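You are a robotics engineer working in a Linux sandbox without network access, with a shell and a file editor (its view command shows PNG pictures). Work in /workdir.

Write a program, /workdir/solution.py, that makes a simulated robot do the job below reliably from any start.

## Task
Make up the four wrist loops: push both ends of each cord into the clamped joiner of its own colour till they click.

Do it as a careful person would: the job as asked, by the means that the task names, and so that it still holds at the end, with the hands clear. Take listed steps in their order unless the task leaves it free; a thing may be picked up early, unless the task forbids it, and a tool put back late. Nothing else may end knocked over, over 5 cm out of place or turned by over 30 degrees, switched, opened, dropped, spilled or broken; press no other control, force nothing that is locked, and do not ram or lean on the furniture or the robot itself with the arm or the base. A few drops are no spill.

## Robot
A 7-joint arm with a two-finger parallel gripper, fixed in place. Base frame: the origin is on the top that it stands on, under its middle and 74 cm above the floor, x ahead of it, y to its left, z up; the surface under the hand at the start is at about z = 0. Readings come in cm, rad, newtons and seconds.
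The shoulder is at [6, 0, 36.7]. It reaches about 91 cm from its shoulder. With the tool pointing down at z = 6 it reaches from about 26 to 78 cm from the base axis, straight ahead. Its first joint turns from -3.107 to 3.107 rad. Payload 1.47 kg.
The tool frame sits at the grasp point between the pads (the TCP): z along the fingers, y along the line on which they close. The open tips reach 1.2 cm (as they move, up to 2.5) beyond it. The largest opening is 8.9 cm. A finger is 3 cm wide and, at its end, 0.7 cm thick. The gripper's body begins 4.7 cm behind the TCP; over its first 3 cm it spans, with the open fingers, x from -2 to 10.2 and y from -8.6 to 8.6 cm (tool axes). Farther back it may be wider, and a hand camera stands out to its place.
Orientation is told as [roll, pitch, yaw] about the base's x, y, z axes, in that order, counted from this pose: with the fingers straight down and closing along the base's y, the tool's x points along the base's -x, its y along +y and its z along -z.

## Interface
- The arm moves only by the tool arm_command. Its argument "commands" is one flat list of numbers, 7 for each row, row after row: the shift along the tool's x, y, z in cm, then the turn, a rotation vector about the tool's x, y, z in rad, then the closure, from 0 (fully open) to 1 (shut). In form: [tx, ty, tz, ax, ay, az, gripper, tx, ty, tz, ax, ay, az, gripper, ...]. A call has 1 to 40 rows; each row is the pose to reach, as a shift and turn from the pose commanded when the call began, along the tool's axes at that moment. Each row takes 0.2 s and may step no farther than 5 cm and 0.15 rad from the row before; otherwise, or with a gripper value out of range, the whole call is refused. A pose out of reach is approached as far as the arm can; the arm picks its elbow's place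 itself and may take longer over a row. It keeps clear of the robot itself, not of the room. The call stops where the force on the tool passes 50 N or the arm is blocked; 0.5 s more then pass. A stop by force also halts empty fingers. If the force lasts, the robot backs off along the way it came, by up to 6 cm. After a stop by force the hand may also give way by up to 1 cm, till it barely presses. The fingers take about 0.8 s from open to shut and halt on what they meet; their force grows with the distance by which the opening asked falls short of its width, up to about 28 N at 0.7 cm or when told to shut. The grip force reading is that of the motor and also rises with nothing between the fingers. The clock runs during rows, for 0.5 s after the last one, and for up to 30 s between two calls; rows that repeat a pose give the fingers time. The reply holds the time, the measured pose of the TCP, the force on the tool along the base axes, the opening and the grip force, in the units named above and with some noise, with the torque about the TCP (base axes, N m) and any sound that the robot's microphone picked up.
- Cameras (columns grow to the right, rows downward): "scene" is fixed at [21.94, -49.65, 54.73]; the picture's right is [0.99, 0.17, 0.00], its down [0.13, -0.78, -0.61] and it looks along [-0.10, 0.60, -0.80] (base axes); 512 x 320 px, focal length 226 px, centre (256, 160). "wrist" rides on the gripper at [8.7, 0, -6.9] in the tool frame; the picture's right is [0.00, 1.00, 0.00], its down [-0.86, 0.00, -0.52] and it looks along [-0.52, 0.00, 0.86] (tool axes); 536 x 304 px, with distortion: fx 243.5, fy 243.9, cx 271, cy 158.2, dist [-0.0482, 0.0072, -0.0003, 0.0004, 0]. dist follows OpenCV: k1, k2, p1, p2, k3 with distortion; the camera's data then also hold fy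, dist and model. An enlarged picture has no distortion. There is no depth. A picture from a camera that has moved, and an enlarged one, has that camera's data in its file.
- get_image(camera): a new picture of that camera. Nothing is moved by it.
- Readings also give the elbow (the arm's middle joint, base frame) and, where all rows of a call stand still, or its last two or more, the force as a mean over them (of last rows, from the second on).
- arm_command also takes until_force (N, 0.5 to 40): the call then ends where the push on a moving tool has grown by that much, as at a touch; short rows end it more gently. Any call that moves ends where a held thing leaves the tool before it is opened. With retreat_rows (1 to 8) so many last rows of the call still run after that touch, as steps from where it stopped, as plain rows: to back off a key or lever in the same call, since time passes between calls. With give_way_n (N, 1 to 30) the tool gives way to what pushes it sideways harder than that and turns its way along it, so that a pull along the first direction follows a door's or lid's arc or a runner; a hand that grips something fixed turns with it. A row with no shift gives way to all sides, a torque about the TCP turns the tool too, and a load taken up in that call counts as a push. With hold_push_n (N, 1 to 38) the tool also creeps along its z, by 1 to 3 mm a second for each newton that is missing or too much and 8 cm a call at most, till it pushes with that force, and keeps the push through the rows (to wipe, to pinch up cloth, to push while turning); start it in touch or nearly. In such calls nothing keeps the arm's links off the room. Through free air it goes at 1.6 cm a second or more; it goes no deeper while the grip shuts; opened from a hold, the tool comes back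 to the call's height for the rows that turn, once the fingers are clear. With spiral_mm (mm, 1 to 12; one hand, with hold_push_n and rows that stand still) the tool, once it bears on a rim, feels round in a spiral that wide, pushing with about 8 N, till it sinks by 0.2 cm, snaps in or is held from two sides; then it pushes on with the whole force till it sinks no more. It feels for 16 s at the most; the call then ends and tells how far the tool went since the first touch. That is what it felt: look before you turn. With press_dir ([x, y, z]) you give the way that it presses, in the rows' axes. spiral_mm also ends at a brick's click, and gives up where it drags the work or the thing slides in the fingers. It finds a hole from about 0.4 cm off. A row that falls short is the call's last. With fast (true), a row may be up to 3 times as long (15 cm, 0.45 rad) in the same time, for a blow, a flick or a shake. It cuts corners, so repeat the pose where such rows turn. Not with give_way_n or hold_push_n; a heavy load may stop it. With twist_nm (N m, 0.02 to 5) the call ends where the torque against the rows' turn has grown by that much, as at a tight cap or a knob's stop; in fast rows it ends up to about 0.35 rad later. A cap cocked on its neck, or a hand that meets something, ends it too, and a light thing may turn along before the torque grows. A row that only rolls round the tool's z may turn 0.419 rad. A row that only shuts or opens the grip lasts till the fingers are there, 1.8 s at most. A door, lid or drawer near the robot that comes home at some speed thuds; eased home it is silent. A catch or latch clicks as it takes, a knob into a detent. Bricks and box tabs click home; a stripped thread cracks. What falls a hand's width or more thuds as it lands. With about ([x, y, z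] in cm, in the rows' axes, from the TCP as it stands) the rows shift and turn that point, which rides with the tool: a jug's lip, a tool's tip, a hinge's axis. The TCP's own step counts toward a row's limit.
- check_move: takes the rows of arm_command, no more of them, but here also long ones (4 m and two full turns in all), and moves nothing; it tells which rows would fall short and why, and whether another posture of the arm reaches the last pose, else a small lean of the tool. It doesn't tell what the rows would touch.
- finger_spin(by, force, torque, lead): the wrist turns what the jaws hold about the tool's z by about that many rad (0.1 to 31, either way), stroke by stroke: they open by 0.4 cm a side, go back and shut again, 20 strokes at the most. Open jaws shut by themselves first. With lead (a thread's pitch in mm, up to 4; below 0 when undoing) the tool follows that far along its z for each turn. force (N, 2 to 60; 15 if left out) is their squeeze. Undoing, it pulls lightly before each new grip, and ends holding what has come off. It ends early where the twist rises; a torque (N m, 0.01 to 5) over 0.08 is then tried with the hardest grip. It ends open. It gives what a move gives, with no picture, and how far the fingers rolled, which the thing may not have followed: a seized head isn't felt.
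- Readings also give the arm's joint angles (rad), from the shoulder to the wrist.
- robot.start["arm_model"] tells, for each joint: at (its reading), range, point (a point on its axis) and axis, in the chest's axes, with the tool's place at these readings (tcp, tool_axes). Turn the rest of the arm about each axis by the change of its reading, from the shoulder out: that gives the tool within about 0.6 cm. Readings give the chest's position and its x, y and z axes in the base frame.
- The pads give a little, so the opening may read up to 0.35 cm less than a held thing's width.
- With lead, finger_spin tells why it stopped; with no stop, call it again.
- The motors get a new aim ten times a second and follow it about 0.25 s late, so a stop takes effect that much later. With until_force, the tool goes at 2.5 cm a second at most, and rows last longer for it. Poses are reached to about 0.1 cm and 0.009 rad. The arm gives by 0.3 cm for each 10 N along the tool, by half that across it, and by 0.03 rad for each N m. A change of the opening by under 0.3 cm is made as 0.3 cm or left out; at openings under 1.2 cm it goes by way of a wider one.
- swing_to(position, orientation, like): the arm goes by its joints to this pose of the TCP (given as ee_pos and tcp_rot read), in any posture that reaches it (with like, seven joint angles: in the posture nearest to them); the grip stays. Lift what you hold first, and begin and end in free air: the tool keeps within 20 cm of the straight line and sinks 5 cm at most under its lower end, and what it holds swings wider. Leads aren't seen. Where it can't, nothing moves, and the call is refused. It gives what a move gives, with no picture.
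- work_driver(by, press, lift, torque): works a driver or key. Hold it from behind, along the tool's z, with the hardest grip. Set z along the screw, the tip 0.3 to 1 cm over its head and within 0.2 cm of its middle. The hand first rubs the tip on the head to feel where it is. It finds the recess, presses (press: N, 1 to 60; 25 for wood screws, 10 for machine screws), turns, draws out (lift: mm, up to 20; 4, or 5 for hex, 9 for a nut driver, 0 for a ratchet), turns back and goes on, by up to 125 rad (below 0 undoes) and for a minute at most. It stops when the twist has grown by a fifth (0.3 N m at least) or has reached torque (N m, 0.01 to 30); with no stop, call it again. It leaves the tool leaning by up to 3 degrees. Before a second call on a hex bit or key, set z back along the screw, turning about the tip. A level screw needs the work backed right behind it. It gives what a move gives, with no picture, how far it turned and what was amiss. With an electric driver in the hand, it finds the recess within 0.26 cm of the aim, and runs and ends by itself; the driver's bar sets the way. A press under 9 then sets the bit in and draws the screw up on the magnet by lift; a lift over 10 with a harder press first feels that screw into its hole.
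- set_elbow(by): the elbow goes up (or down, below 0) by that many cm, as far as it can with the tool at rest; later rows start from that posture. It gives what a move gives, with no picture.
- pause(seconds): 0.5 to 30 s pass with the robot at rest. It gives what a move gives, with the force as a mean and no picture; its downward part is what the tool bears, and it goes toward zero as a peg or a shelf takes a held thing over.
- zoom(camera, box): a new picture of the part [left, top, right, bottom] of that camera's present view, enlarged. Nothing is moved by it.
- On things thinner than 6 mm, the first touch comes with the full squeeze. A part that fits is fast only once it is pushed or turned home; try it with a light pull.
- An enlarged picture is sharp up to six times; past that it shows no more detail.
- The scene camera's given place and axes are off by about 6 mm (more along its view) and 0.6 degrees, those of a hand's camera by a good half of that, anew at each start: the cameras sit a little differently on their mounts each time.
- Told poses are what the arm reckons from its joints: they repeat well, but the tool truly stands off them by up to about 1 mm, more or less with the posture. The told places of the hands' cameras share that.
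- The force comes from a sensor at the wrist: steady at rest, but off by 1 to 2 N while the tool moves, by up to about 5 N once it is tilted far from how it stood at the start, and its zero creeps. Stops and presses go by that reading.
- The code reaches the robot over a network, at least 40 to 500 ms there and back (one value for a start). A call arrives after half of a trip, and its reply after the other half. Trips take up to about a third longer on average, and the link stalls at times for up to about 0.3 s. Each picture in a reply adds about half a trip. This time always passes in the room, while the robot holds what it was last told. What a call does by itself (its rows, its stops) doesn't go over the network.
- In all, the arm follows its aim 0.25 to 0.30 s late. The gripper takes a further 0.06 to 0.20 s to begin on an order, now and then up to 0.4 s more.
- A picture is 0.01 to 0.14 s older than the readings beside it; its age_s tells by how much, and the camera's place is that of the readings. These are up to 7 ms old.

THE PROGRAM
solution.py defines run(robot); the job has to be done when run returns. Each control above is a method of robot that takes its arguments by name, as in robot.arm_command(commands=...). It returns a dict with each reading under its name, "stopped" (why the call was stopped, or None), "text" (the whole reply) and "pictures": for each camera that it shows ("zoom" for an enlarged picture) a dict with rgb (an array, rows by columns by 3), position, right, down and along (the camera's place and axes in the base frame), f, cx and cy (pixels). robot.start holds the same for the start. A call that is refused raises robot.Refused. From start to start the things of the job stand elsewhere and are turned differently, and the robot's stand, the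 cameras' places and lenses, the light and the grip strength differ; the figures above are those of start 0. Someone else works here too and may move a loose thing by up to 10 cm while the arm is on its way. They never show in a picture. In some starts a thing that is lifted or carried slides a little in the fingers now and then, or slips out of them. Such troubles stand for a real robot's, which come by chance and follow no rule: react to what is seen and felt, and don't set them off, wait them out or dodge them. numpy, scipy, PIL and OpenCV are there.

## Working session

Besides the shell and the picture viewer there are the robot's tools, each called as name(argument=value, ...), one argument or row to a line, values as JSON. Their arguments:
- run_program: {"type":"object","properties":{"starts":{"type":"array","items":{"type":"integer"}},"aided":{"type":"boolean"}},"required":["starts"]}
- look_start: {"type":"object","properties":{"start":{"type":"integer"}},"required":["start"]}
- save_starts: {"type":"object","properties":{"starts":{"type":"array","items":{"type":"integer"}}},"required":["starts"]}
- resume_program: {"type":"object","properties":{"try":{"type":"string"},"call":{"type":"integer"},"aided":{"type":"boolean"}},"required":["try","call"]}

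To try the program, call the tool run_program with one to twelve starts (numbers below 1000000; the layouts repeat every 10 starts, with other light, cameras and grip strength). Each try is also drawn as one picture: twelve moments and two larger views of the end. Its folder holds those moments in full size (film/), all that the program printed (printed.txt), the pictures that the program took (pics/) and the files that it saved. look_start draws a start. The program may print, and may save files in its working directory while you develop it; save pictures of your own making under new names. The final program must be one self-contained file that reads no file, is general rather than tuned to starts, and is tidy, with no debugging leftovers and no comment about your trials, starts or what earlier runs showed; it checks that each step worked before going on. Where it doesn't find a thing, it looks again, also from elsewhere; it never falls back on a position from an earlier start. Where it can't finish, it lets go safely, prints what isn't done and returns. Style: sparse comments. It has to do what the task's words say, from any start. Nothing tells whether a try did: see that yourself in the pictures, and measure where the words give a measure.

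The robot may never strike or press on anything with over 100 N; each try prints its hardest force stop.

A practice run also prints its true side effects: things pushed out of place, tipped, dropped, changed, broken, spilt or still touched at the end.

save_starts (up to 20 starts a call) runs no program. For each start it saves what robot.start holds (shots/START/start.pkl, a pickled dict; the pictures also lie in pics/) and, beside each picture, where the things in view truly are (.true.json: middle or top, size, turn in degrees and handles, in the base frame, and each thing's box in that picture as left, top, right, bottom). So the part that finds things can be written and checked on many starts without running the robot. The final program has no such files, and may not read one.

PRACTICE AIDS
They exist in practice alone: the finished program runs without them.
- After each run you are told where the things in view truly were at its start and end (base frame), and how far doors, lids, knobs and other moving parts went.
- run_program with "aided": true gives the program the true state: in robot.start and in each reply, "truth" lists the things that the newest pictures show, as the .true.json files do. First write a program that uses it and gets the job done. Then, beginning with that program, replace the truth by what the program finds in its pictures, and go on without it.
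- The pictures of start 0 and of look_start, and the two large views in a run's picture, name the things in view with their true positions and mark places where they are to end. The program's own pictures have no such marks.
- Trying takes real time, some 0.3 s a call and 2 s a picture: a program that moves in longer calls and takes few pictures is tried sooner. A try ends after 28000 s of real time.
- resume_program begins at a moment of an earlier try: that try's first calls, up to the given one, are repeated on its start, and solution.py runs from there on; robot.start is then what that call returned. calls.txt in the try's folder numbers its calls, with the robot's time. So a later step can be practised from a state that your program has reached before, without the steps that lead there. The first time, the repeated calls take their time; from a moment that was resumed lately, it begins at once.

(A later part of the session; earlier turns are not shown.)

```bash
cd /workdir && sed -n 1,420p parts/e_job.py
```

```text
class Trouble(Exception):
    """The job cannot go on."""


def patch_of(centre, radius):
    return np.array([centre + radius * share * heading(angle)
                     for angle in np.arange(8) * np.pi / 4 for share in (0.4, 0.7, 1.0)]) * [1, 1, 0]


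class Job:
    def __init__(self, robot):
        self.robot = robot
        self.arm = Arm(robot)
        self.rail = None
        self.seated = {colour: [] for colour in COLOURS}
        self.plugs = {colour: [] for colour in COLOURS}
        self.points = np.zeros((0, 4))
        self.eye = None
        self.setbacks = dict.fromkeys(COLOURS, 0)
        self.fumbles = dict.fromkeys(COLOURS, 0)
        self.chance = np.random.default_rng(0)

    def has_room(self, position, axes):
        """Whether the hand keeps off the stand, the card behind the rail and whatever is beyond the work."""
        hand = position + HAND @ axes.T
        along, out = self.rail.local(hand)
        behind = np.where(abs(along) < 28, np.minimum(7 + 0.35 * hand[:, 2], 15), 15)
        return np.all((out > -behind) & (polar(hand)[0] < 86) & ((stand_distance(hand) > 1) | (hand[:, 2] > 15)))

    def suits(self, position, axes):
        """Whether a pose seems within the arm's range."""
        span, back = fold(position, axes)
        twist = twist_at(position, yaw_of(axes))
        return (LEAST_TWIST <= twist <= MOST_TWIST and LEAST_SPAN - 0.3 < span < MOST_SPAN + 0.3
                and back < ELBOW_BACK + 1 and self.has_room(position, axes))

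    def rest_station(self):
        """In free air before the rail, with the upper arm upright."""
        return SHOULDER + heading(polar(self.rail.place(0, 20))[1]) * 42 + UP * 20, self.rail.yaw, 0.0

    def go(self, station):
        """Takes the empty hand to a station by a way that has room; returns whether it arrived."""
        self.arm.rise()
        for way in ((station,), (self.rest_station(), station)):
            if all(self.has_room(*pose) for pose in self.arm.route(way)[2:]):
                return self.arm.travel(*way)
        return False

    def hover_over(self, centre, axes):
        """Goes over a spot; returns whether the hand can come down on it from there."""
        high = centre * [1, 1, 0] + UP * HOVER_HEIGHT
        return self.go((high, yaw_of(axes), 0.0)) and self.arm.can_reach(*pose_round(centre, axes, 1.8))

    def locate_rail(self):
        arm = self.arm
        found = [find_rail(View(picture)) for picture in self.robot.start["pictures"].values()]
        self.rail, fit = max(found, key=lambda result: result[1])
        radius, bearing = polar(arm.position)
        height = UP * max(arm.position[2], 26)
        radius = np.clip(radius, 38, 55)
        for swing in (-0.5, 0.0, -1.0, -1.5, 0.4):
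            if fit > 0.35:
                break
            arm.glide((SHOULDER + heading(swing) * radius + height, None, 0.0))
            self.rail, fit = max((find_rail(arm.picture(camera)) for camera in ("scene", "wrist")), key=lambda r: r[1])
        if fit <= 0.35:
            raise Trouble("the joiners were not found")
        front = SHOULDER + heading(polar(self.rail.place(0, 16))[1]) * radius + height
        arm.glide((front, None, 0.0))
        arm.swing(front, tool_axes(self.rail.yaw))
        arm.travel(arm.camera_station(self.rail.middle - 2 * self.rail.inward, self.rail.yaw, 0.0, 32))
        closer, closer_fit = find_rail(arm.picture())
        if closer_fit > 0.3:
            self.rail = closer

    def measure_rail(self):
        """Sights the holes from several sides, to place them and the hand camera exactly."""
        arm, sightings = self.arm, []
        views = [(0, 0.6, 0.35, 20), (-1, -0.6, 0.35, 19), (-1, 0.0, 0.1, 18), (1, 0.0, 0.6, 16), (1, 0.6, 0.2, 19),
                 (1, -0.6, 0.35, 19), (0, 0.0, 0.4, 17), (0, -0.5, 0.2, 18), (-1, 0.3, 0.5, 18), (1, 0.0, 0.1, 18)]
        for count, (slot, swing, lean, distance) in enumerate(views, 1):
            rail = self.rail
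            target = rail.middle + rail.along * slot * JOINER_PITCH
            if not self.go(arm.camera_station(target, rail.yaw + swing, lean, distance)):
                continue
            colours = COLOURS[slot + 1:slot + 3]
            view = arm.close_up([rail.hole(colour, side) for colour in colours for side in (-1, 1)], 25)
            sightings += [(view, colour, side, pixel) for colour in colours
                          for side, pixel in find_holes(view, rail, colour, 1.2).items()]
            if count >= 6 and len(sightings) >= 16:
                rail, mount, error = adjust(sightings, rail)
                if error < 0.05:
                    self.rail, arm.mount = rail, mount
                    return
        raise Trouble("the joiners' holes could not be measured")

    def lookouts(self, spots):
        """Stations for seeing these spots close and from above, the best first."""
        arm, rated = self.arm, []
        target = spots.mean(0)
        outward = heading(polar(target)[1])
        hidden = arm.hand_mask()
        swings, leans = (0, 0.5, -0.5, 1, -1, 1.6, -1.6, 2.2, -2.2), (-0.45, -0.22, 0)
        distances, shifts = (18, 22, 26, 31), (0, 5, 10, 15, -6, -12)
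        for swing, lean, distance, shift in itertools.product(swings, leans, distances, shifts):
            station = arm.camera_station(target + outward * shift, self.rail.yaw + swing, lean, distance)
            position, axes = station[0], tool_axes(*station[1:])
            if position[2] < TRAVEL_HEIGHT or polar(position)[0] < 23 or not self.suits(position, axes):
                continue
            camera = arm.camera_at(position, axes)
            camera.hidden = hidden
            rays = spots - camera.position
            coarseness = np.mean(rays @ camera.axes[:, 2] * np.linalg.norm(rays, axis=1)) / camera.position[2]
            rated.append((10 * (1 - camera.shows(spots).mean()) + coarseness / 10 + 0.3 * abs(swing), station))
        return [station for _, station in sorted(rated, key=lambda pair: pair[0])]

    def look_at(self, spots):
        if any(self.go(station) for station in self.lookouts(spots)[:8]):
            centre = spots.mean(0)
            self.remember(Sight(self.arm.close_up(spots, 25), self.rail, centre, 28))

    def remember(self, sight):
        self.eye = sight.view.position
        self.points = np.vstack([self.points[~sight.covers(self.points, 1.0)], sight.cords()])
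        for colour in COLOURS:
            loose = 2 - len(self.seated[colour])
            found = sight.plugs(colour) if loose else []
            kept = [plug for plug in self.plugs[colour] if not sight.covers(plug.middle[None], 3.2)[0]
                    and all(np.linalg.norm(plug.middle - other.middle) > 1.5 for other in found)]
            self.plugs[colour] = (found + kept)[:loose]

    def cord(self, colour):
        return self.points[self.points[:, 3] == COLOURS.index(colour)]

    def forget(self, colour):
        self.points = self.points[self.points[:, 3] != COLOURS.index(colour)]
        self.plugs[colour] = []

    def knows(self, colour):
        return len(self.plugs[colour]) + len(self.seated[colour]) == 2

    def survey(self, colours, near):
        """Looks the table over, outward from a point, till the ends of these cords are found."""
        targets = [self.rail.place(along, out) for along, out in
                   ((-33, 18), (-22, 8), (-14, 18), (0, 12), (16, 18), (26, 4), (36, 14))]
        for target in sorted(targets, key=lambda point: apart(point, near)):
            if all(self.knows(colour) for colour in colours):
                break
            self.look_at(patch_of(target + self.chance.uniform(-2, 2, 3), 13))

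    def find_again(self, colour, near):
        """Looks for a cord that has moved, first where it should lie."""
        self.forget(colour)
        self.look_at(patch_of(near, 13))
        for _ in range(2):
            cord = self.cord(colour)
            if self.knows(colour) or not len(cord):
                break
            near = np.append(cord[np.argmax(apart(cord, near)), :2], 0)
            self.look_at(patch_of(near, 10))
        if len(self.cord(colour)) < POINTS_PER_CORD * 0.85:
            self.survey([colour], near)
        cord = self.cord(colour)
        if len(cord) and not self.knows(colour):
            self.look_at(patch_of(np.append(np.median(cord[:, :2], 0), 0), 10))

    def crowding(self, colour):
        """Low for a cord that lies near the rail's middle and whose loop would cover no other."""
        own = self.cord(colour)
        if not len(own):
            return 1e3
        loose = [index for index, other in enumerate(COLOURS) if other != colour and len(self.seated[other]) < 2]
        along, out = self.rail.local(self.points[np.isin(self.points[:, 3], loose)])
        covered = (abs(along - self.rail.local(self.rail.joiner(colour))[0]) < 4) & (out < 17)
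        return abs(np.median(self.rail.local(own)[0])) + min(0.3 * covered.sum(), 15)

    def precedence(self, colour):
        """A loop once begun is finished first, unless it keeps giving trouble."""
        return self.setbacks[colour] // 4, not self.seated[colour], self.crowding(colour)

    def free_width(self, points, middle, yaw, behind=1.6):
        """How far either side of a grip at middle stays clear of these cord points."""
        ahead, aside = Plug(*middle[:2], yaw).local(points)
        near = (abs(ahead) < behind + 0.3) & (abs(aside) > 0.62)
        return np.min(abs(aside[near]), initial=9.0)

    def grip_yaw(self, plug):
        """The plug's own yaw, or the nearest one from which the wrist can turn it the short way."""
        final = twist_at(self.rail.middle, self.rail.yaw)
        twist = final + wrap(twist_at(plug.middle, plug.yaw) - final)
        change = np.clip(twist, LEAST_TWIST + 0.05, MOST_TWIST - 0.05) - twist
        if abs(change) < 0.35:
            return plug.yaw + change
        return plug.yaw if abs(twist - final) > np.pi - 0.6 else None

    def grip_for(self, plug, points):
        """The centre, tool axes and opening for taking a plug by its barrel; None where there is no room."""
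        yaw = self.grip_yaw(plug)
        free = self.free_width(points, plug.place(-GRIP_BACK, 0.0), plug.yaw)
        corners = plug.place(np.array([-2.7, -2.7, 0.5, 0.5]), np.array([-1.8, 1.8, -1.8, 1.8]))
        if yaw is None or free < 1.4 or self.rail.distance(corners).min() < 0.3:
            return None
        centre = plug.place(-GRIP_BACK / 3, 0.0) - heading(yaw) * GRIP_BACK * 2 / 3
        axes = eased(centre + UP * 2.2, tool_axes(yaw), heading(yaw))
        roll = abs(axes[2, 1])
        grip = centre, axes, max(min(2 * free - 2.3, 2.4 - 5 * roll), 1.6)
        return grip if roll < 0.17 and self.suits(*pose_round(*grip)) else None

    def natural_side(self, colour, plug):
        """The hole that leaves the loop untwisted: the end with the cord on its right goes in on the left."""
        if self.seated[colour]:
            return -self.seated[colour][0]
        rest = [other.middle for other in self.plugs[colour] if other is not plug] or self.cord(colour)
        return 1 if np.sum(np.clip(plug.local(rest)[1], -3, 3)) > 0 else -1

    def grip_plug(self, colour, plug):
        """Takes a plug by its barrel; returns where its middle sits in the tool's axes, or None."""
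        arm = self.arm
        sight = Sight(arm.close_up(patch_of(plug.middle, 3.5), 10), self.rail, plug.middle, 7, 0.05)
        found = [other for other in sight.plugs(colour)
                 if apart(other.middle, plug.middle) < 2 and abs(wrap(other.yaw - plug.yaw)) < 0.5]
        if not found:
            return None
        plug = min(found, key=lambda other: apart(other.middle, plug.middle))
        grip = self.grip_for(plug, sight.cords())
        table = grip and arm.shut_round(*grip, gap=0.18)
        if table is None or not 0.85 < arm.width < 1.15:
            arm.open_to(1.8)
            return None
        return arm.true_axes.T @ (plug.middle + UP * table - arm.true_position) * [1, 0, 1]

    def set_down(self, opening=2.2):
        """Lays what the fingers hold on the table under them and lifts the hand away."""
        arm = self.arm
        arm.straight(arm.position * [1, 1, 0] + UP * (FINGER_TIP + 0.35), step=1.0, until_force=4)
        arm.open_to(opening)
        arm.rise()

    def carry(self, colour, side, middle):
        """Brings the held plug round the front of the other loops, to stand before its hole."""
        arm, rail = self.arm, self.rail
        slot = rail.local(rail.hole(colour, side))[0]
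        along, out = rail.local(arm.position)
        way = [(rail.place(slot, 9, TRAVEL_HEIGHT), rail.yaw, 0.0)]
        made = [rail.local(rail.joiner(other))[0] for other in COLOURS if self.seated[other]]
        if not self.seated[colour] and any((loop - slot) * (loop - along) < 0 for loop in made):
            way.insert(0, (rail.place(slot, 20, TRAVEL_HEIGHT), rail.yaw, 0.0))
        if not self.seated[colour] and out < 8 and abs(along) > 15:
            way.insert(0, (rail.place(along, 14, TRAVEL_HEIGHT), None, 0.0))
        way.append((rail.place(slot, 8, rail.middle[2] + middle[2]), rail.yaw, 0.0))
        way = [station for station in way[:-1] if polar(station[0])[0] > 23] + way[-1:]
        return not (arm.rise(until_force=8) or arm.glide(*way, until_force=8)) and arm.width > 0.85

    def check_grip(self, middle):
        """Where the held plug's tip is in the tool's axes; None if the plug has shifted too far."""
        arm = self.arm
        expected, axis = arm.true_position + arm.true_axes @ middle, -arm.true_axes[:, 0]
        view = arm.close_up([expected - 2.6 * axis, expected + 3 * axis], 4)
        (ahead, aside, pitch), misfit = held_plug(view, expected, arm.true_axes)
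        if misfit > 0.1 or abs(pitch) > 0.2 or not -0.3 < ahead < 0.5:
            return None
        return middle + [np.clip(ahead, -0.15, 0.15) - ahead - PLUG_TIP, aside, 0]

    def push_axes(self, hole):
        rail = self.rail
        return eased(hole + 2.2 * UP - 2 * rail.inward, tool_axes(rail.yaw), rail.inward)

    def line_up(self, hole, tip):
        """Sets the tip just before the hole as the camera sees it; returns the hole's place."""
        arm, rail = self.arm, self.rail
        axes = self.push_axes(hole)
        if arm.straight(hole - 1.5 * rail.inward - axes @ tip, axes, step=1.0, rest=1, until_force=5):
            return None
        score, points = rim_scores(arm.close_up(hole, 10), rail, hole, 0.3, 0.3)
        if score.max() > 0.4:
            hole = hole + rail.along * (rail.along @ (point_at(points, peak(score)) - hole))
        position = hole - 0.25 * rail.inward - axes @ tip
        arm.straight(position, axes, step=0.5, rest=1)
        arm.settle(position, axes)
        return hole

    def press(self, hole, tip, from_behind=False):
        """Pushes in small steps with the tool kept level; returns whether it clicked, and the tip's depth."""
        arm, inward = self.arm, self.rail.inward
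        axes = self.push_axes(hole)
        arm.straight(arm.position, rest=2, loaded=True)
        idle, aside = arm.force, np.zeros(3)
        arm.sounds.clear()
        for _ in range(30):
            level = turn(0.7 * Rotation.from_matrix(axes @ arm.true_axes.T).as_rotvec())
            shift = aside + inward * (0.18 - aside @ inward)
            stopped = arm.straight(arm.position + shift, level @ arm.axes, rest=2, loaded=True)
            load, offset = arm.force - idle, arm.true_position + arm.true_axes @ tip - hole
            push, depth = -load @ inward, offset @ inward
            # A plug held by its barrel guides the hand; one pushed from behind must be kept on its axis.
            aside = -0.7 * offset if from_behind else 0.013 * load
            hardest = 38 if from_behind else 14 if depth < ENTERED else 30
            if arm.heard_click() or stopped or depth > PIN_LENGTH + 0.25 or push > hardest:
                break
        arm.straight(arm.true_position, arm.true_axes, rest=1, loaded=True)
        return arm.heard_click(), depth

    def rear_push(self, hole, tip):
        """Takes a half-seated plug by its tapered tail, where the pads cannot slip, and pushes it home."""
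        arm, axes = self.arm, self.push_axes(hole)
        for back in (4.15, 4.55, 4.95):
            arm.open_to(1.6)
            arm.settle(hole - axes @ [-back, *tip[1:]], axes)
            arm.open_to(0)
            if arm.width < 0.9:
                break
        if arm.width < 0.2:
            return False
        reach = FINGER_HALF_WIDTH + PLUG_TIP + np.interp(arm.width, [0.62, 1.0], [1.75, 1.15])
        width = arm.width
        clicked, depth = self.press(hole, np.array([-reach, *tip[1:]]), from_behind=True)
        return clicked or (depth > PIN_LENGTH - 0.1 and arm.width < width + 0.05)

    def push_home(self, hole, tip):
        clicked, depth = self.press(hole, tip)
        return clicked or (depth > ENTERED and self.arm.width > 0.85 and self.rear_push(hole, tip))

    def fit_end(self, colour, plug):
        """One try at taking a plug from under the hand into its hole."""
        arm = self.arm
        side = self.natural_side(colour, plug)
        middle = self.grip_plug(colour, plug)
        if middle is None:
            return False
        tip = self.check_grip(middle) if self.carry(colour, side, middle) else None
        hole = None if tip is None else self.line_up(self.rail.hole(colour, side), tip)
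        if hole is not None and self.push_home(hole, tip):
            self.seated[colour].append(side)
            arm.open_to(1.6)
            arm.rise()
            return True
        out = self.rail.local(arm.position)[1]
        if out < 8 and arm.straight(arm.position - self.rail.inward * (9 - out), step=0.5, until_force=12):
            arm.open_to(1.6)
            arm.rise()
        else:
            self.set_down()
        return False

    def loose_ends(self, colour):
        """A cord's loose plugs, and its other ends in sight that lead neither to these nor into a hole."""
        cord, ends = self.cord(colour), list(self.plugs[colour])
        known = [plug.middle for plug in ends]
        for side in self.seated[colour]:
            barrel = self.rail.hole(colour, side) - self.rail.inward
            known.append(self.eye + (barrel - self.eye) * self.eye[2] / (self.eye[2] - barrel[2]))
        for seed in self.chance.permutation(cord)[:3]:
            paths = [trace(cord, seed, seed[2] + flip) for flip in (0, np.pi)]
            tips = [Plug(*path[-1, :3]) for path in paths if len(path)]
            for place in known:
                gaps = [apart(tip.middle, place) + self.chance.uniform(0, 0.5 * self.setbacks[colour]) for tip in tips]
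                if min(gaps, default=9) < 7 + 0.5 * self.setbacks[colour] and tips:
                    del tips[np.argmin(gaps)]
            ends += tips
        return ends

    def pinch_axes(self, spot, yaw):
        """The tool's axes for pinching a cord here, or None."""
        axes = eased(spot + UP * FINGER_TIP, tool_axes(yaw))
        upright = abs(axes[2, 1]) < 0.12 and abs(axes[2, 0]) < 0.3
        return axes if upright and self.suits(*pose_round(spot, axes, 1.8)) else None

    def best_move(self, colour, end, path, yaw, slack):
        """The cost, goal and turn of the best move for the last point of a path that starts at an end.

        slack is the length of cord beyond that point.
        """
        rail, spot = self.rail, np.append(path[-1, :2], 0)
        x, y, spin = (a.ravel() for a in np.meshgrid(*[np.arange(-24.0, 25, 2)] * 2, np.arange(-2.4, 2.5, 0.3)))
        shift = np.column_stack([x, y, 0 * x])
        bearing = np.arctan2(*(end.middle - spot)[1::-1])
        *passing, plug = (spot + share * shift + apart(end.middle, spot) * heading(bearing + share * spin)
                          for share in (0.3, 0.6, 1.0))
        goal, moved = spot + shift, apart(plug, end.middle)
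        carried = cKDTree(np.vstack([path[:, :2], end.place(np.arange(-1.5, 2, 0.5), 0.0)[:, :2]]))
        lying = cKDTree(np.vstack([self.points[carried.query(self.points[:, :2])[0] > 0.6, :2], rail.holes()[:, :2]]))
        cost = (0.25 * apart(goal, spot) + 1.5 * abs(spin) + 0.1 * apart(plug, rail.joiner(colour))
                + 1.5 * abs(twist_at(plug, end.yaw + spin) - twist_at(rail.middle, rail.yaw))
                + 4 * excess(lying.query(plug[:, :2])[0], 4) + 0.3 * excess(rail.local(goal)[1], 0, 18)
                + 5 * (excess(polar(plug)[0], 27, 62) + excess(rail.local(plug)[1], 7, 24) + excess(moved, 7))
                + 5 * excess(stand_distance(plug), 16) + 8 * np.sum([rail.distance(p) < 1 for p in passing], 0))
        if self.seated[colour]:
            cost[apart(goal, rail.joiner(colour)) > max(slack - 5, apart(spot, rail.joiner(colour)) - 1)] = np.inf
        else:
            cost += excess(-self.natural_side(colour, end) * end.local(plug)[1], 0)
        twist = twist_at(spot, yaw) + spin - wrap(polar(goal)[1] - polar(spot)[1])
        cost[excess(twist, LEAST_TWIST, MOST_TWIST) + excess(rail.local(goal)[1], 4, 26) > 0] = np.inf
        cost += self.chance.uniform(0, 0.5 * self.setbacks[colour], len(cost))
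        for k in np.argsort(cost)[:200]:
            if np.isfinite(cost[k]) and self.suits(goal[k] + UP * FINGER_TIP, tool_axes(yaw + spin[k])):
                return cost[k], goal[k], spin[k]
        return np.inf, spot, 0.0

    def moves(self, colour):
        """Ways to bring an end to free table by pinching the cord behind it: spot, yaw, goal, turn; the best first."""
        cord, rated = self.cord(colour), []
        for end in self.loose_ends(colour):
            path = trace(cord, end.place(-1.0, 0.0), end.yaw + np.pi)
            whole, doubt = CORD_LENGTH, 0.0
            if len(path) and end not in self.plugs[colour]:
                whole = min(path[-1, 3] + apart(path[-1], self.rail.joiner(colour)) + 1, CORD_LENGTH)
                doubt = 8 + excess(path[-1, 3], 26)
            for k in range(0, len(path), 2):
                spot, length = np.append(path[k, :2], 0), path[k, 3]
                free = self.free_width(self.points, spot, path[k, 2])
                if (not 3 < length < 20 or free < 1.3 or in_line(cord, path[k], 1.7, 0.6).sum() < 8
                        or self.rail.distance(spot) < 3 or self.rail.local(spot)[1] > TABLE_DEPTH - 2):
                    continue
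                for yaw in (path[k, 2], path[k, 2] + np.pi):
                    axes = self.pinch_axes(spot, yaw)
                    if axes is not None:
                        cost, goal, spin = self.best_move(colour, end, path[:k + 1], yaw, whole - length)
                        cost += (0.4 * length + excess(length, 0, 11) + 4 * excess(free, 2.2) + 40 * abs(axes[2, 1])
```

```bash
cd /workdir && sed -n 420,530p parts/e_job.py; cat parts/z_debug.py parts/x_faults.py steps.py build.sh
```

```text
                        cost += (0.4 * length + excess(length, 0, 11) + 4 * excess(free, 2.2) + 40 * abs(axes[2, 1])
                                 + doubt + self.chance.uniform(0, self.setbacks[colour]))
                        rated.append((cost, (spot, yaw, goal, spin)))
        return [move for cost, move in sorted(rated, key=lambda pair: pair[0]) if np.isfinite(cost)]

    def pinch(self, colour, spot, yaw):
        arm = self.arm
        cord = Sight(arm.close_up(patch_of(spot, 3.5), 10), self.rail, spot, 7, 0.05, CORD_RADIUS).cords()
        cord = cord[(cord[:, 3] == COLOURS.index(colour)) & (abs(wrap(2 * (cord[:, 2] - yaw))) < 1.4)]
        if np.min(apart(cord, spot), initial=9) > 1.5:
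            return False
        near = cord[apart(cord, cord[np.argmin(apart(cord, spot))]) < 1.3]
        spot = np.append(near[:, :2].mean(0), CORD_RADIUS)
        axes = self.pinch_axes(spot, yaw + np.angle(np.mean(np.exp(2j * (near[:, 2] - yaw)))) / 2)
        if axes is None or arm.shut_round(spot, axes, 1.8, gap=0.0) is None or not 0.2 < arm.width < 0.8:
            arm.open_to(1.8)
            return False
        return True

    def shift_cord(self, colour):
        """Moves a cord so that one of its ends can be gripped; returns where to look for it next."""
        arm = self.arm
        for spot, yaw, goal, spin in self.moves(colour)[:12]:
            if self.hover_over(spot, self.pinch_axes(spot, yaw)):
                if not self.pinch(colour, spot, yaw):
                    return spot
                if not arm.rise(DRAG_HEIGHT, until_force=8):
                    arm.glide((goal + UP * DRAG_HEIGHT, yaw + spin, 0.0), until_force=5)
                self.set_down(1.6)
                return arm.position
        return self.rail.joiner(colour) - self.rail.inward * 14

    def reach_plug(self, colour):
        """Takes the hand over the plug whose way to the joiner opens the cord's bend; returns it, or None."""
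        joiner = self.rail.joiner(colour)
        for plug in sorted(self.plugs[colour], key=lambda end: self.natural_side(colour, end) * end.local(joiner)[1]):
            grip = self.grip_for(plug, self.points)
            if grip and self.hover_over(*grip[:2]):
                return plug

    def work_on(self, colour):
        """One step towards a loop: fits an end if one can be gripped, or else moves the cord."""
        plug = self.reach_plug(colour) if self.fumbles[colour] < 2 else None
        fitted = plug is not None and self.fit_end(colour, plug)
        self.setbacks[colour] = 0 if fitted else self.setbacks[colour] + 1
        self.fumbles[colour] = 0 if fitted or plug is None else self.fumbles[colour] + 1
        front = self.rail.joiner(colour) - self.rail.inward * 14
        if plug is None:
            self.find_again(colour, self.shift_cord(colour))
        elif not fitted:
            self.find_again(colour, self.arm.position)
        elif len(self.seated[colour]) < 2:
            self.find_again(colour, front + (plug.middle - front) * min(1, 17 / apart(plug.middle, front)))
        else:
            self.forget(colour)
            self.look_at(patch_of(front + 4 * self.rail.inward, 11))

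    def empty_holes(self, colours):
        """Looks down on these joiners; returns the holes, as (colour, side), that show no plug."""
        arm, rail = self.arm, self.rail
        ends = [(colour, side) for colour in colours for side in (-1, 1)]
        holes = np.array([rail.hole(*end) for end in ends])
        barrels = holes[:, None] - np.arange(1.0, 1.7, 0.1)[:, None] * rail.inward
        for swing, lean, behind in ((0.0, -0.25, 3.5), (1.4, 0.0, -2.0), (0.0, -0.3, 0.0)):
            if self.go(arm.camera_station(holes.mean(0) + behind * rail.inward, rail.yaw + swing, lean, 20)):
                view = arm.close_up(barrels.reshape(-1, 3), 25)
                filled = unlike_wood(view, barrels).mean(1)
                return [end for end, share in zip(ends, filled) if share < 0.4]
        return []

    def recount(self):
        """Strikes off the ends that have come out again; returns whether there were any."""
        empty = self.empty_holes(COLOURS[:2]) + self.empty_holes(COLOURS[2:])
        lost = [(colour, side) for colour, side in empty if side in self.seated[colour]]
        for colour, side in lost:
            self.seated[colour].remove(side)
            self.find_again(colour, self.rail.joiner(colour) - self.rail.inward * 10)
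        return bool(lost)

    def make_loops(self):
        self.arm.open_to(1.6)
        self.survey(COLOURS, self.rail.place(-40, 10))
        for _ in range(MOST_STEPS):
            open_loops = [c for c in COLOURS if len(self.seated[c]) < 2 and self.setbacks[c] < MOST_SETBACKS]
            if open_loops:
                self.work_on(min(open_loops, key=self.precedence))
            elif not self.recount():
                return

    def withdraw(self):
        if self.arm.closure == 1:
            self.set_down()
        self.arm.rise()
        if self.rail is not None:
            self.go(self.rest_station())


def run(robot):
    job = Job(robot)
    try:
        job.locate_rail()
        job.measure_rail()
        job.make_loops()
    except (Trouble, robot.Refused) as trouble:
        print("Stopped:", trouble)
    job.withdraw()
    for colour in COLOURS:
        if len(job.seated[colour]) < 2:
            print(f"Not done: the {colour} loop has {len(job.seated[colour])} of its 2 ends in.")


import pickle as _pk, time as _tm, sys as _sys
_run = run
_log = open('log.txt', 'w'); _print = print
def print(*a, **k):
    k.setdefault('file', _log); k['flush'] = True; _print(*a, **k)
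    if str(a[0]).startswith(('END', 'Not done', 'Stopped', 'STOP')): _print(*a)
DBG = []
class _Proxy:
    def __init__(s, r):
        s._r = r; s.start = r.start; s.Refused = r.Refused; s.f = open('trace.txt', 'w'); s.n = 0
    def __getattr__(s, name):
        def call(**kw):
            who = []
            fr = _sys._getframe(1)
            while fr and len(who) < 6:
                if fr.f_code.co_name not in ('send', 'note', '<genexpr>'): who.append(fr.f_code.co_name)
                fr = fr.f_back
            try:
                o = getattr(s._r, name)(**kw)
            except s._r.Refused as e:
                print('REFUSED', name, who[:3], e, file=s.f, flush=True); raise
            s.n += 1
            w = '<'.join(who[:3])
            if 'ee_pos' in o:
                s.t = o['t']
                print(s.n, o['t'], w, o['ee_pos'], o['tcp_rot'], 'F', o.get('mean force', o['contact_force']), 'w', o['gripper_width'], o['grasp_force'], 'q', np.round(o['joint angles'], 2).tolist(), 'e', np.round(o['elbow']).tolist(), o.get('heard', ''), (o['stopped'] or '')[:90], file=s.f, flush=True)
                if o['stopped'] and 'as was asked' not in o['stopped']: print('STOP', s.n, w, o['stopped'][:90])
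            else:
                print(s.n, name, w, o['text'][:200].replace('\n', ' '), o.get('heard', ''), file=s.f, flush=True)
            if o.get('pictures'):
                DBG.append((s.n, who[:3], dict(list(o['pictures'].values())[0]), o.get('truth')))
            return o
        return call
_P = [None]; MAXFAIL = 26; STEPS = dict.fromkeys(COLOURS, 0)
def _fmt(x):
    if isinstance(x, Plug): return 'Plug(%.2f %.2f %.0f)' % (*x.middle[:2], np.degrees(x.yaw) % 360)
    if isinstance(x, (list, tuple)): return '(' + ' '.join(_fmt(y) for y in x) + ')'
    if isinstance(x, float): return '%.3f' % x
    return str(x)
def _spy(cls, name):
    f = getattr(cls, name)
    def g(self, *a, **k):
        self.info = ''; n = _P[0].n
        r = f(self, *a, **k)
        print(f'[{n}-{_P[0].n}]', name, _fmt(a), '->', _fmt(r), _fmt(self.info), flush=True); self.info = ''
        return r
    setattr(cls, name, g)
for _n in 'grip_plug carry check_grip line_up press pinch shift_cord find_again survey rear_push empty_holes'.split():
    if hasattr(Job, _n): _spy(Job, _n)
SIGHTS = []; STATES = []
_moves = Job.moves
def _mv(self, colour):
    r = _moves(self, colour); print('moves', len(r), _fmt(r[:1])); return r
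Job.moves = _mv
_sinit = Sight.__init__
def _sight(self, view, rail, *a):
    _sinit(self, view, rail, *a); SIGHTS.append((_P[0].n, a, view.hidden.astype(bool)))
Sight.__init__ = _sight
_jinit = Job.__init__
def _job(self, robot):
    _jinit(self, robot); _P.append(self)
Job.__init__ = _job
_work = Job.work_on
def _work_on(self, colour):
    print('==', colour, 'seated', self.seated[colour], 'plugs', _fmt(self.plugs[colour]), 'pts', len(self.cord(colour)), 't', _P[0].t)
    if sum(STEPS.values()) >= MAXFAIL: raise Trouble('dev limit')
    STEPS[colour] += 1; STATES.append((_P[0].n, colour, self.points.copy(), {c: [(*p.middle[:2], p.yaw) for p in v] for c, v in self.plugs.items()}, copy.deepcopy(self.seated), dict(self.setbacks)))
    _work(self, colour)
Job.work_on = _work_on
def run(robot):
    np.set_printoptions(precision=2, suppress=True, linewidth=170)
    _P[0] = _Proxy(robot); t0 = _tm.time()
    try:
        _run(_P[0])
        print('END t', _P[0].t, 'calls', _P[0].n, 'pics', len(DBG), 'real', round(_tm.time() - t0), 'failures', STEPS)
    finally:
        j = _P[1]
        for d in DBG: d[2]['rgb'] = cv2.imencode('.png', np.asarray(d[2]['rgb']))[1]
        _pk.dump({'pics': DBG, 'sights': [(n, a, np.packbits(h), h.shape) for n, a, h in SIGHTS], 'states': STATES, 'mount': j.arm.mount, 'rail': j.rail and [*j.rail.middle[:2], j.rail.yaw, j.rail.middle[2]]}, open('dbg.pkl', 'wb'))


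# dev only: fault injection
_count = {'press': 0, 'carry': 0, 'home': 0}
_press0, _carry0, _home0, _grip0 = Job.press, Job.carry, Job.push_home, Job.grip_plug
def _press(self, hole, tip, from_behind=False):
    _count['press'] += 1
    if not from_behind and _count['press'] in (1, 5):
        print('INJECT half press')
        arm = self.arm
        arm.straight(arm.position + self.rail.inward * 0.75, step=0.1, rest=2, loaded=True)
        print('force', arm.force, arm.sounds[-1:])
        depth = (arm.true_position + arm.true_axes @ tip - hole) @ self.rail.inward
        arm.straight(arm.true_position, arm.true_axes, rest=1, loaded=True)
        return False, depth
    return _press0(self, hole, tip, from_behind)
Job.press = _press
def _carry(self, colour, side, middle):
    _count['carry'] += 1
    if _count['carry'] in (3, 5):
        print('INJECT drop')
        arm = self.arm; travel = arm.glide
        def t(*way, **k):
            poses = arm.route(way); arm.send(poses[:max(1, len(poses) // 2)])
            arm.open_to(1.6); arm.open_to(0)
            return travel(*way, **k)
        arm.glide = t
        try: return _carry0(self, colour, side, middle)
        finally: del arm.glide
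    return _carry0(self, colour, side, middle)
Job.carry = _carry
def _home(self, hole, tip):
    _count['home'] += 1
    if _count['home'] == 6:
        print('INJECT false click'); return True
    return _home0(self, hole, tip)
Job.push_home = _home
import sys,re
for a in sys.argv[1:]:
    run,col=a.split(':'); print('---',a); out=[]; cur=None
    for l in open(f'runs/{run}/log.txt'):
        l=l.strip()
        if l.startswith('=='):
            cur=[] if (col=='*' or l.split()[1]==col) else None
            if cur is not None: out.append(cur); cur.append(re.sub(r'Plug|plugs |seated | t [\d.]+|== ','',l))
        elif cur is not None:
            m=re.match(r'\[(\d+)-(\d+)\] (\w+) .*-> (.*)',l)
            if m:
                n=m[3]; r=m[4].strip()
                if n in('survey','find_again','empty_holes'): continue
                bad=r.startswith(('None','False','(False'))
                if n=='shift_cord': cur.append('@'+m[1])
                elif bad or n in('pinch','rear_push'): cur.append(f'{n}[{m[1]}-{m[2]}]={r[:14]}')
                elif n=='press': cur.append('click')
            elif l.startswith('INJECT'): cur.append('*'+l[7:])
            elif l.startswith('moves'): cur.append('mv'+l.split()[1])
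    for c in out: print(' '.join(c))
cd /workdir; cat parts/[a-e]_*.py $1 parts/z_debug.py > solution.py; python3 -c "import ast;ast.parse(open('solution.py').read())"
```

```bash
cd /workdir && python3 steps.py 023_start42:green 023_start47:red 023_start40:black; ls runs | tail -30; ls runs/023_start42
```

```text
--- 023_start42:green
green [] ((74.84 0.85 94) (79.21 1.20 95)) pts 149 click
green [-1] ((62.16 -21.65 352)) pts 134 *false click
green [-1] () pts 128 mv66 pinch[496-506]=True @493
green [-1] ((59.83 -7.46 53)) pts 153 press[538-557]=(False 0.714) rear_push[557-561]=False
green [-1] () pts 134 mv66 pinch[586-596]=True @578
green [-1] ((61.98 -9.47 64)) pts 124 press[631-650]=(False 0.604) rear_push[650-655]=False
green [-1] () pts 131 mv60 pinch[680-690]=True @672
green [-1] ((57.18 -10.03 94)) pts 124 check_grip[720-721]=None
green [-1] ((49.45 -8.67 118)) pts 127 mv49 pinch[730-740]=True @727
green [-1] ((49.56 -6.74 148)) pts 136 mv0 @752
green [-1] ((49.85 -6.65 164)) pts 145 mv15 pinch[759-769]=True @756
green [-1] ((52.16 -7.51 159)) pts 138 mv4 pinch[780-791]=False @777
green [-1] ((52.35 -7.76 158)) pts 140 mv0 @795
green [-1] ((53.65 -7.43 342)) pts 144 mv2 pinch[801-802]=False @798
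green [-1] ((52.24 -7.72 158)) pts 143 mv1 pinch[809-816]=False @805
green [-1] ((51.28 -7.84 156)) pts 144 mv6 pinch[826-836]=True @822
green [-1] ((61.72 -8.65 109)) pts 115 press[860-883]=(False 1.346) press[888-906]=(False 0.806) rear_push[883-906]=False
green [-1] ((49.65 -8.76 119)) pts 133
--- 023_start47:red
red [] ((62.61 -19.94 119) (58.76 -22.03 119)) pts 106 *half press press[65-67]=(False 0.257) rear_push[67-72]=False
red [] ((46.86 -16.16 17)) pts 156 click
red [1] () pts 130 mv66 pinch[147-157]=True @140
red [1] ((37.10 -6.39 73)) pts 152 *drop carry[184-189]=False
red [1] ((35.95 -6.69 72)) pts 136 press[221-235]=(False 0.799) press[238-249]=(False 0.732) rear_push[235-249]=False
red [1] ((30.49 -6.82 99)) pts 141 mv18 pinch[261-268]=True @257
red [1] ((43.30 -17.12 5)) pts 133 mv12 pinch[761-771]=True @757
red [1] () pts 138 mv60 pinch[796-803]=True @790
red [1] ((26.14 -19.65 162)) pts 147 press[839-855]=(False 1.368) press[860-871]=(False 0.819) rear_push[855-871]=False
red [1] ((29.99 -8.57 89)) pts 141 press[900-914]=(False 0.737) press[919-930]=(False 0.751) rear_push[914-930]=False
red [1] ((30.02 -8.53 86)) pts 141
--- 023_start40:black
black [] ((13.75 -20.51 79) (9.43 -19.67 79)) pts 122 *false click
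black [1] ((26.53 -24.50 194)) pts 28 click
black [-1] () pts 139 mv58 pinch[548-558]=True @545
black [-1] ((44.72 -9.12 49)) pts 174 mv18 pinch[575-585]=True @569
black [-1] ((45.45 -20.13 29)) pts 88 mv86 pinch[600-610]=True @596
black [-1] ((45.07 -19.86 16)) pts 138 press[643-660]=(False 0.966) press[663-678]=(False 0.771) rear_push[660-678]=False
black [-1] ((40.59 -8.10 101)) pts 151 press[707-724]=(False 0.852) press[729-743]=(False 0.800) rear_push[724-743]=False
black [-1] ((40.48 -8.04 101)) pts 151 mv92 pinch[753-763]=True @750
black [-1] ((39.36 -19.13 130)) pts 122 click
019_start34
019_start37
019_start39
020_start4
021_start40
021_start41
021_start42
021_start43
021_start44
021_start45
021_start46
021_start47
021_start48
021_start49
022_start41
022_start42
022_start43
022_start44
022_start46
022_start48
023_start40
023_start41
023_start42
023_start43
023_start44
023_start45
023_start46
023_start47
023_start48
023_start49
calls.txt
dbg.pkl
film
film.png
log.txt
pics
printed.txt
solution.py
trace.txt
```

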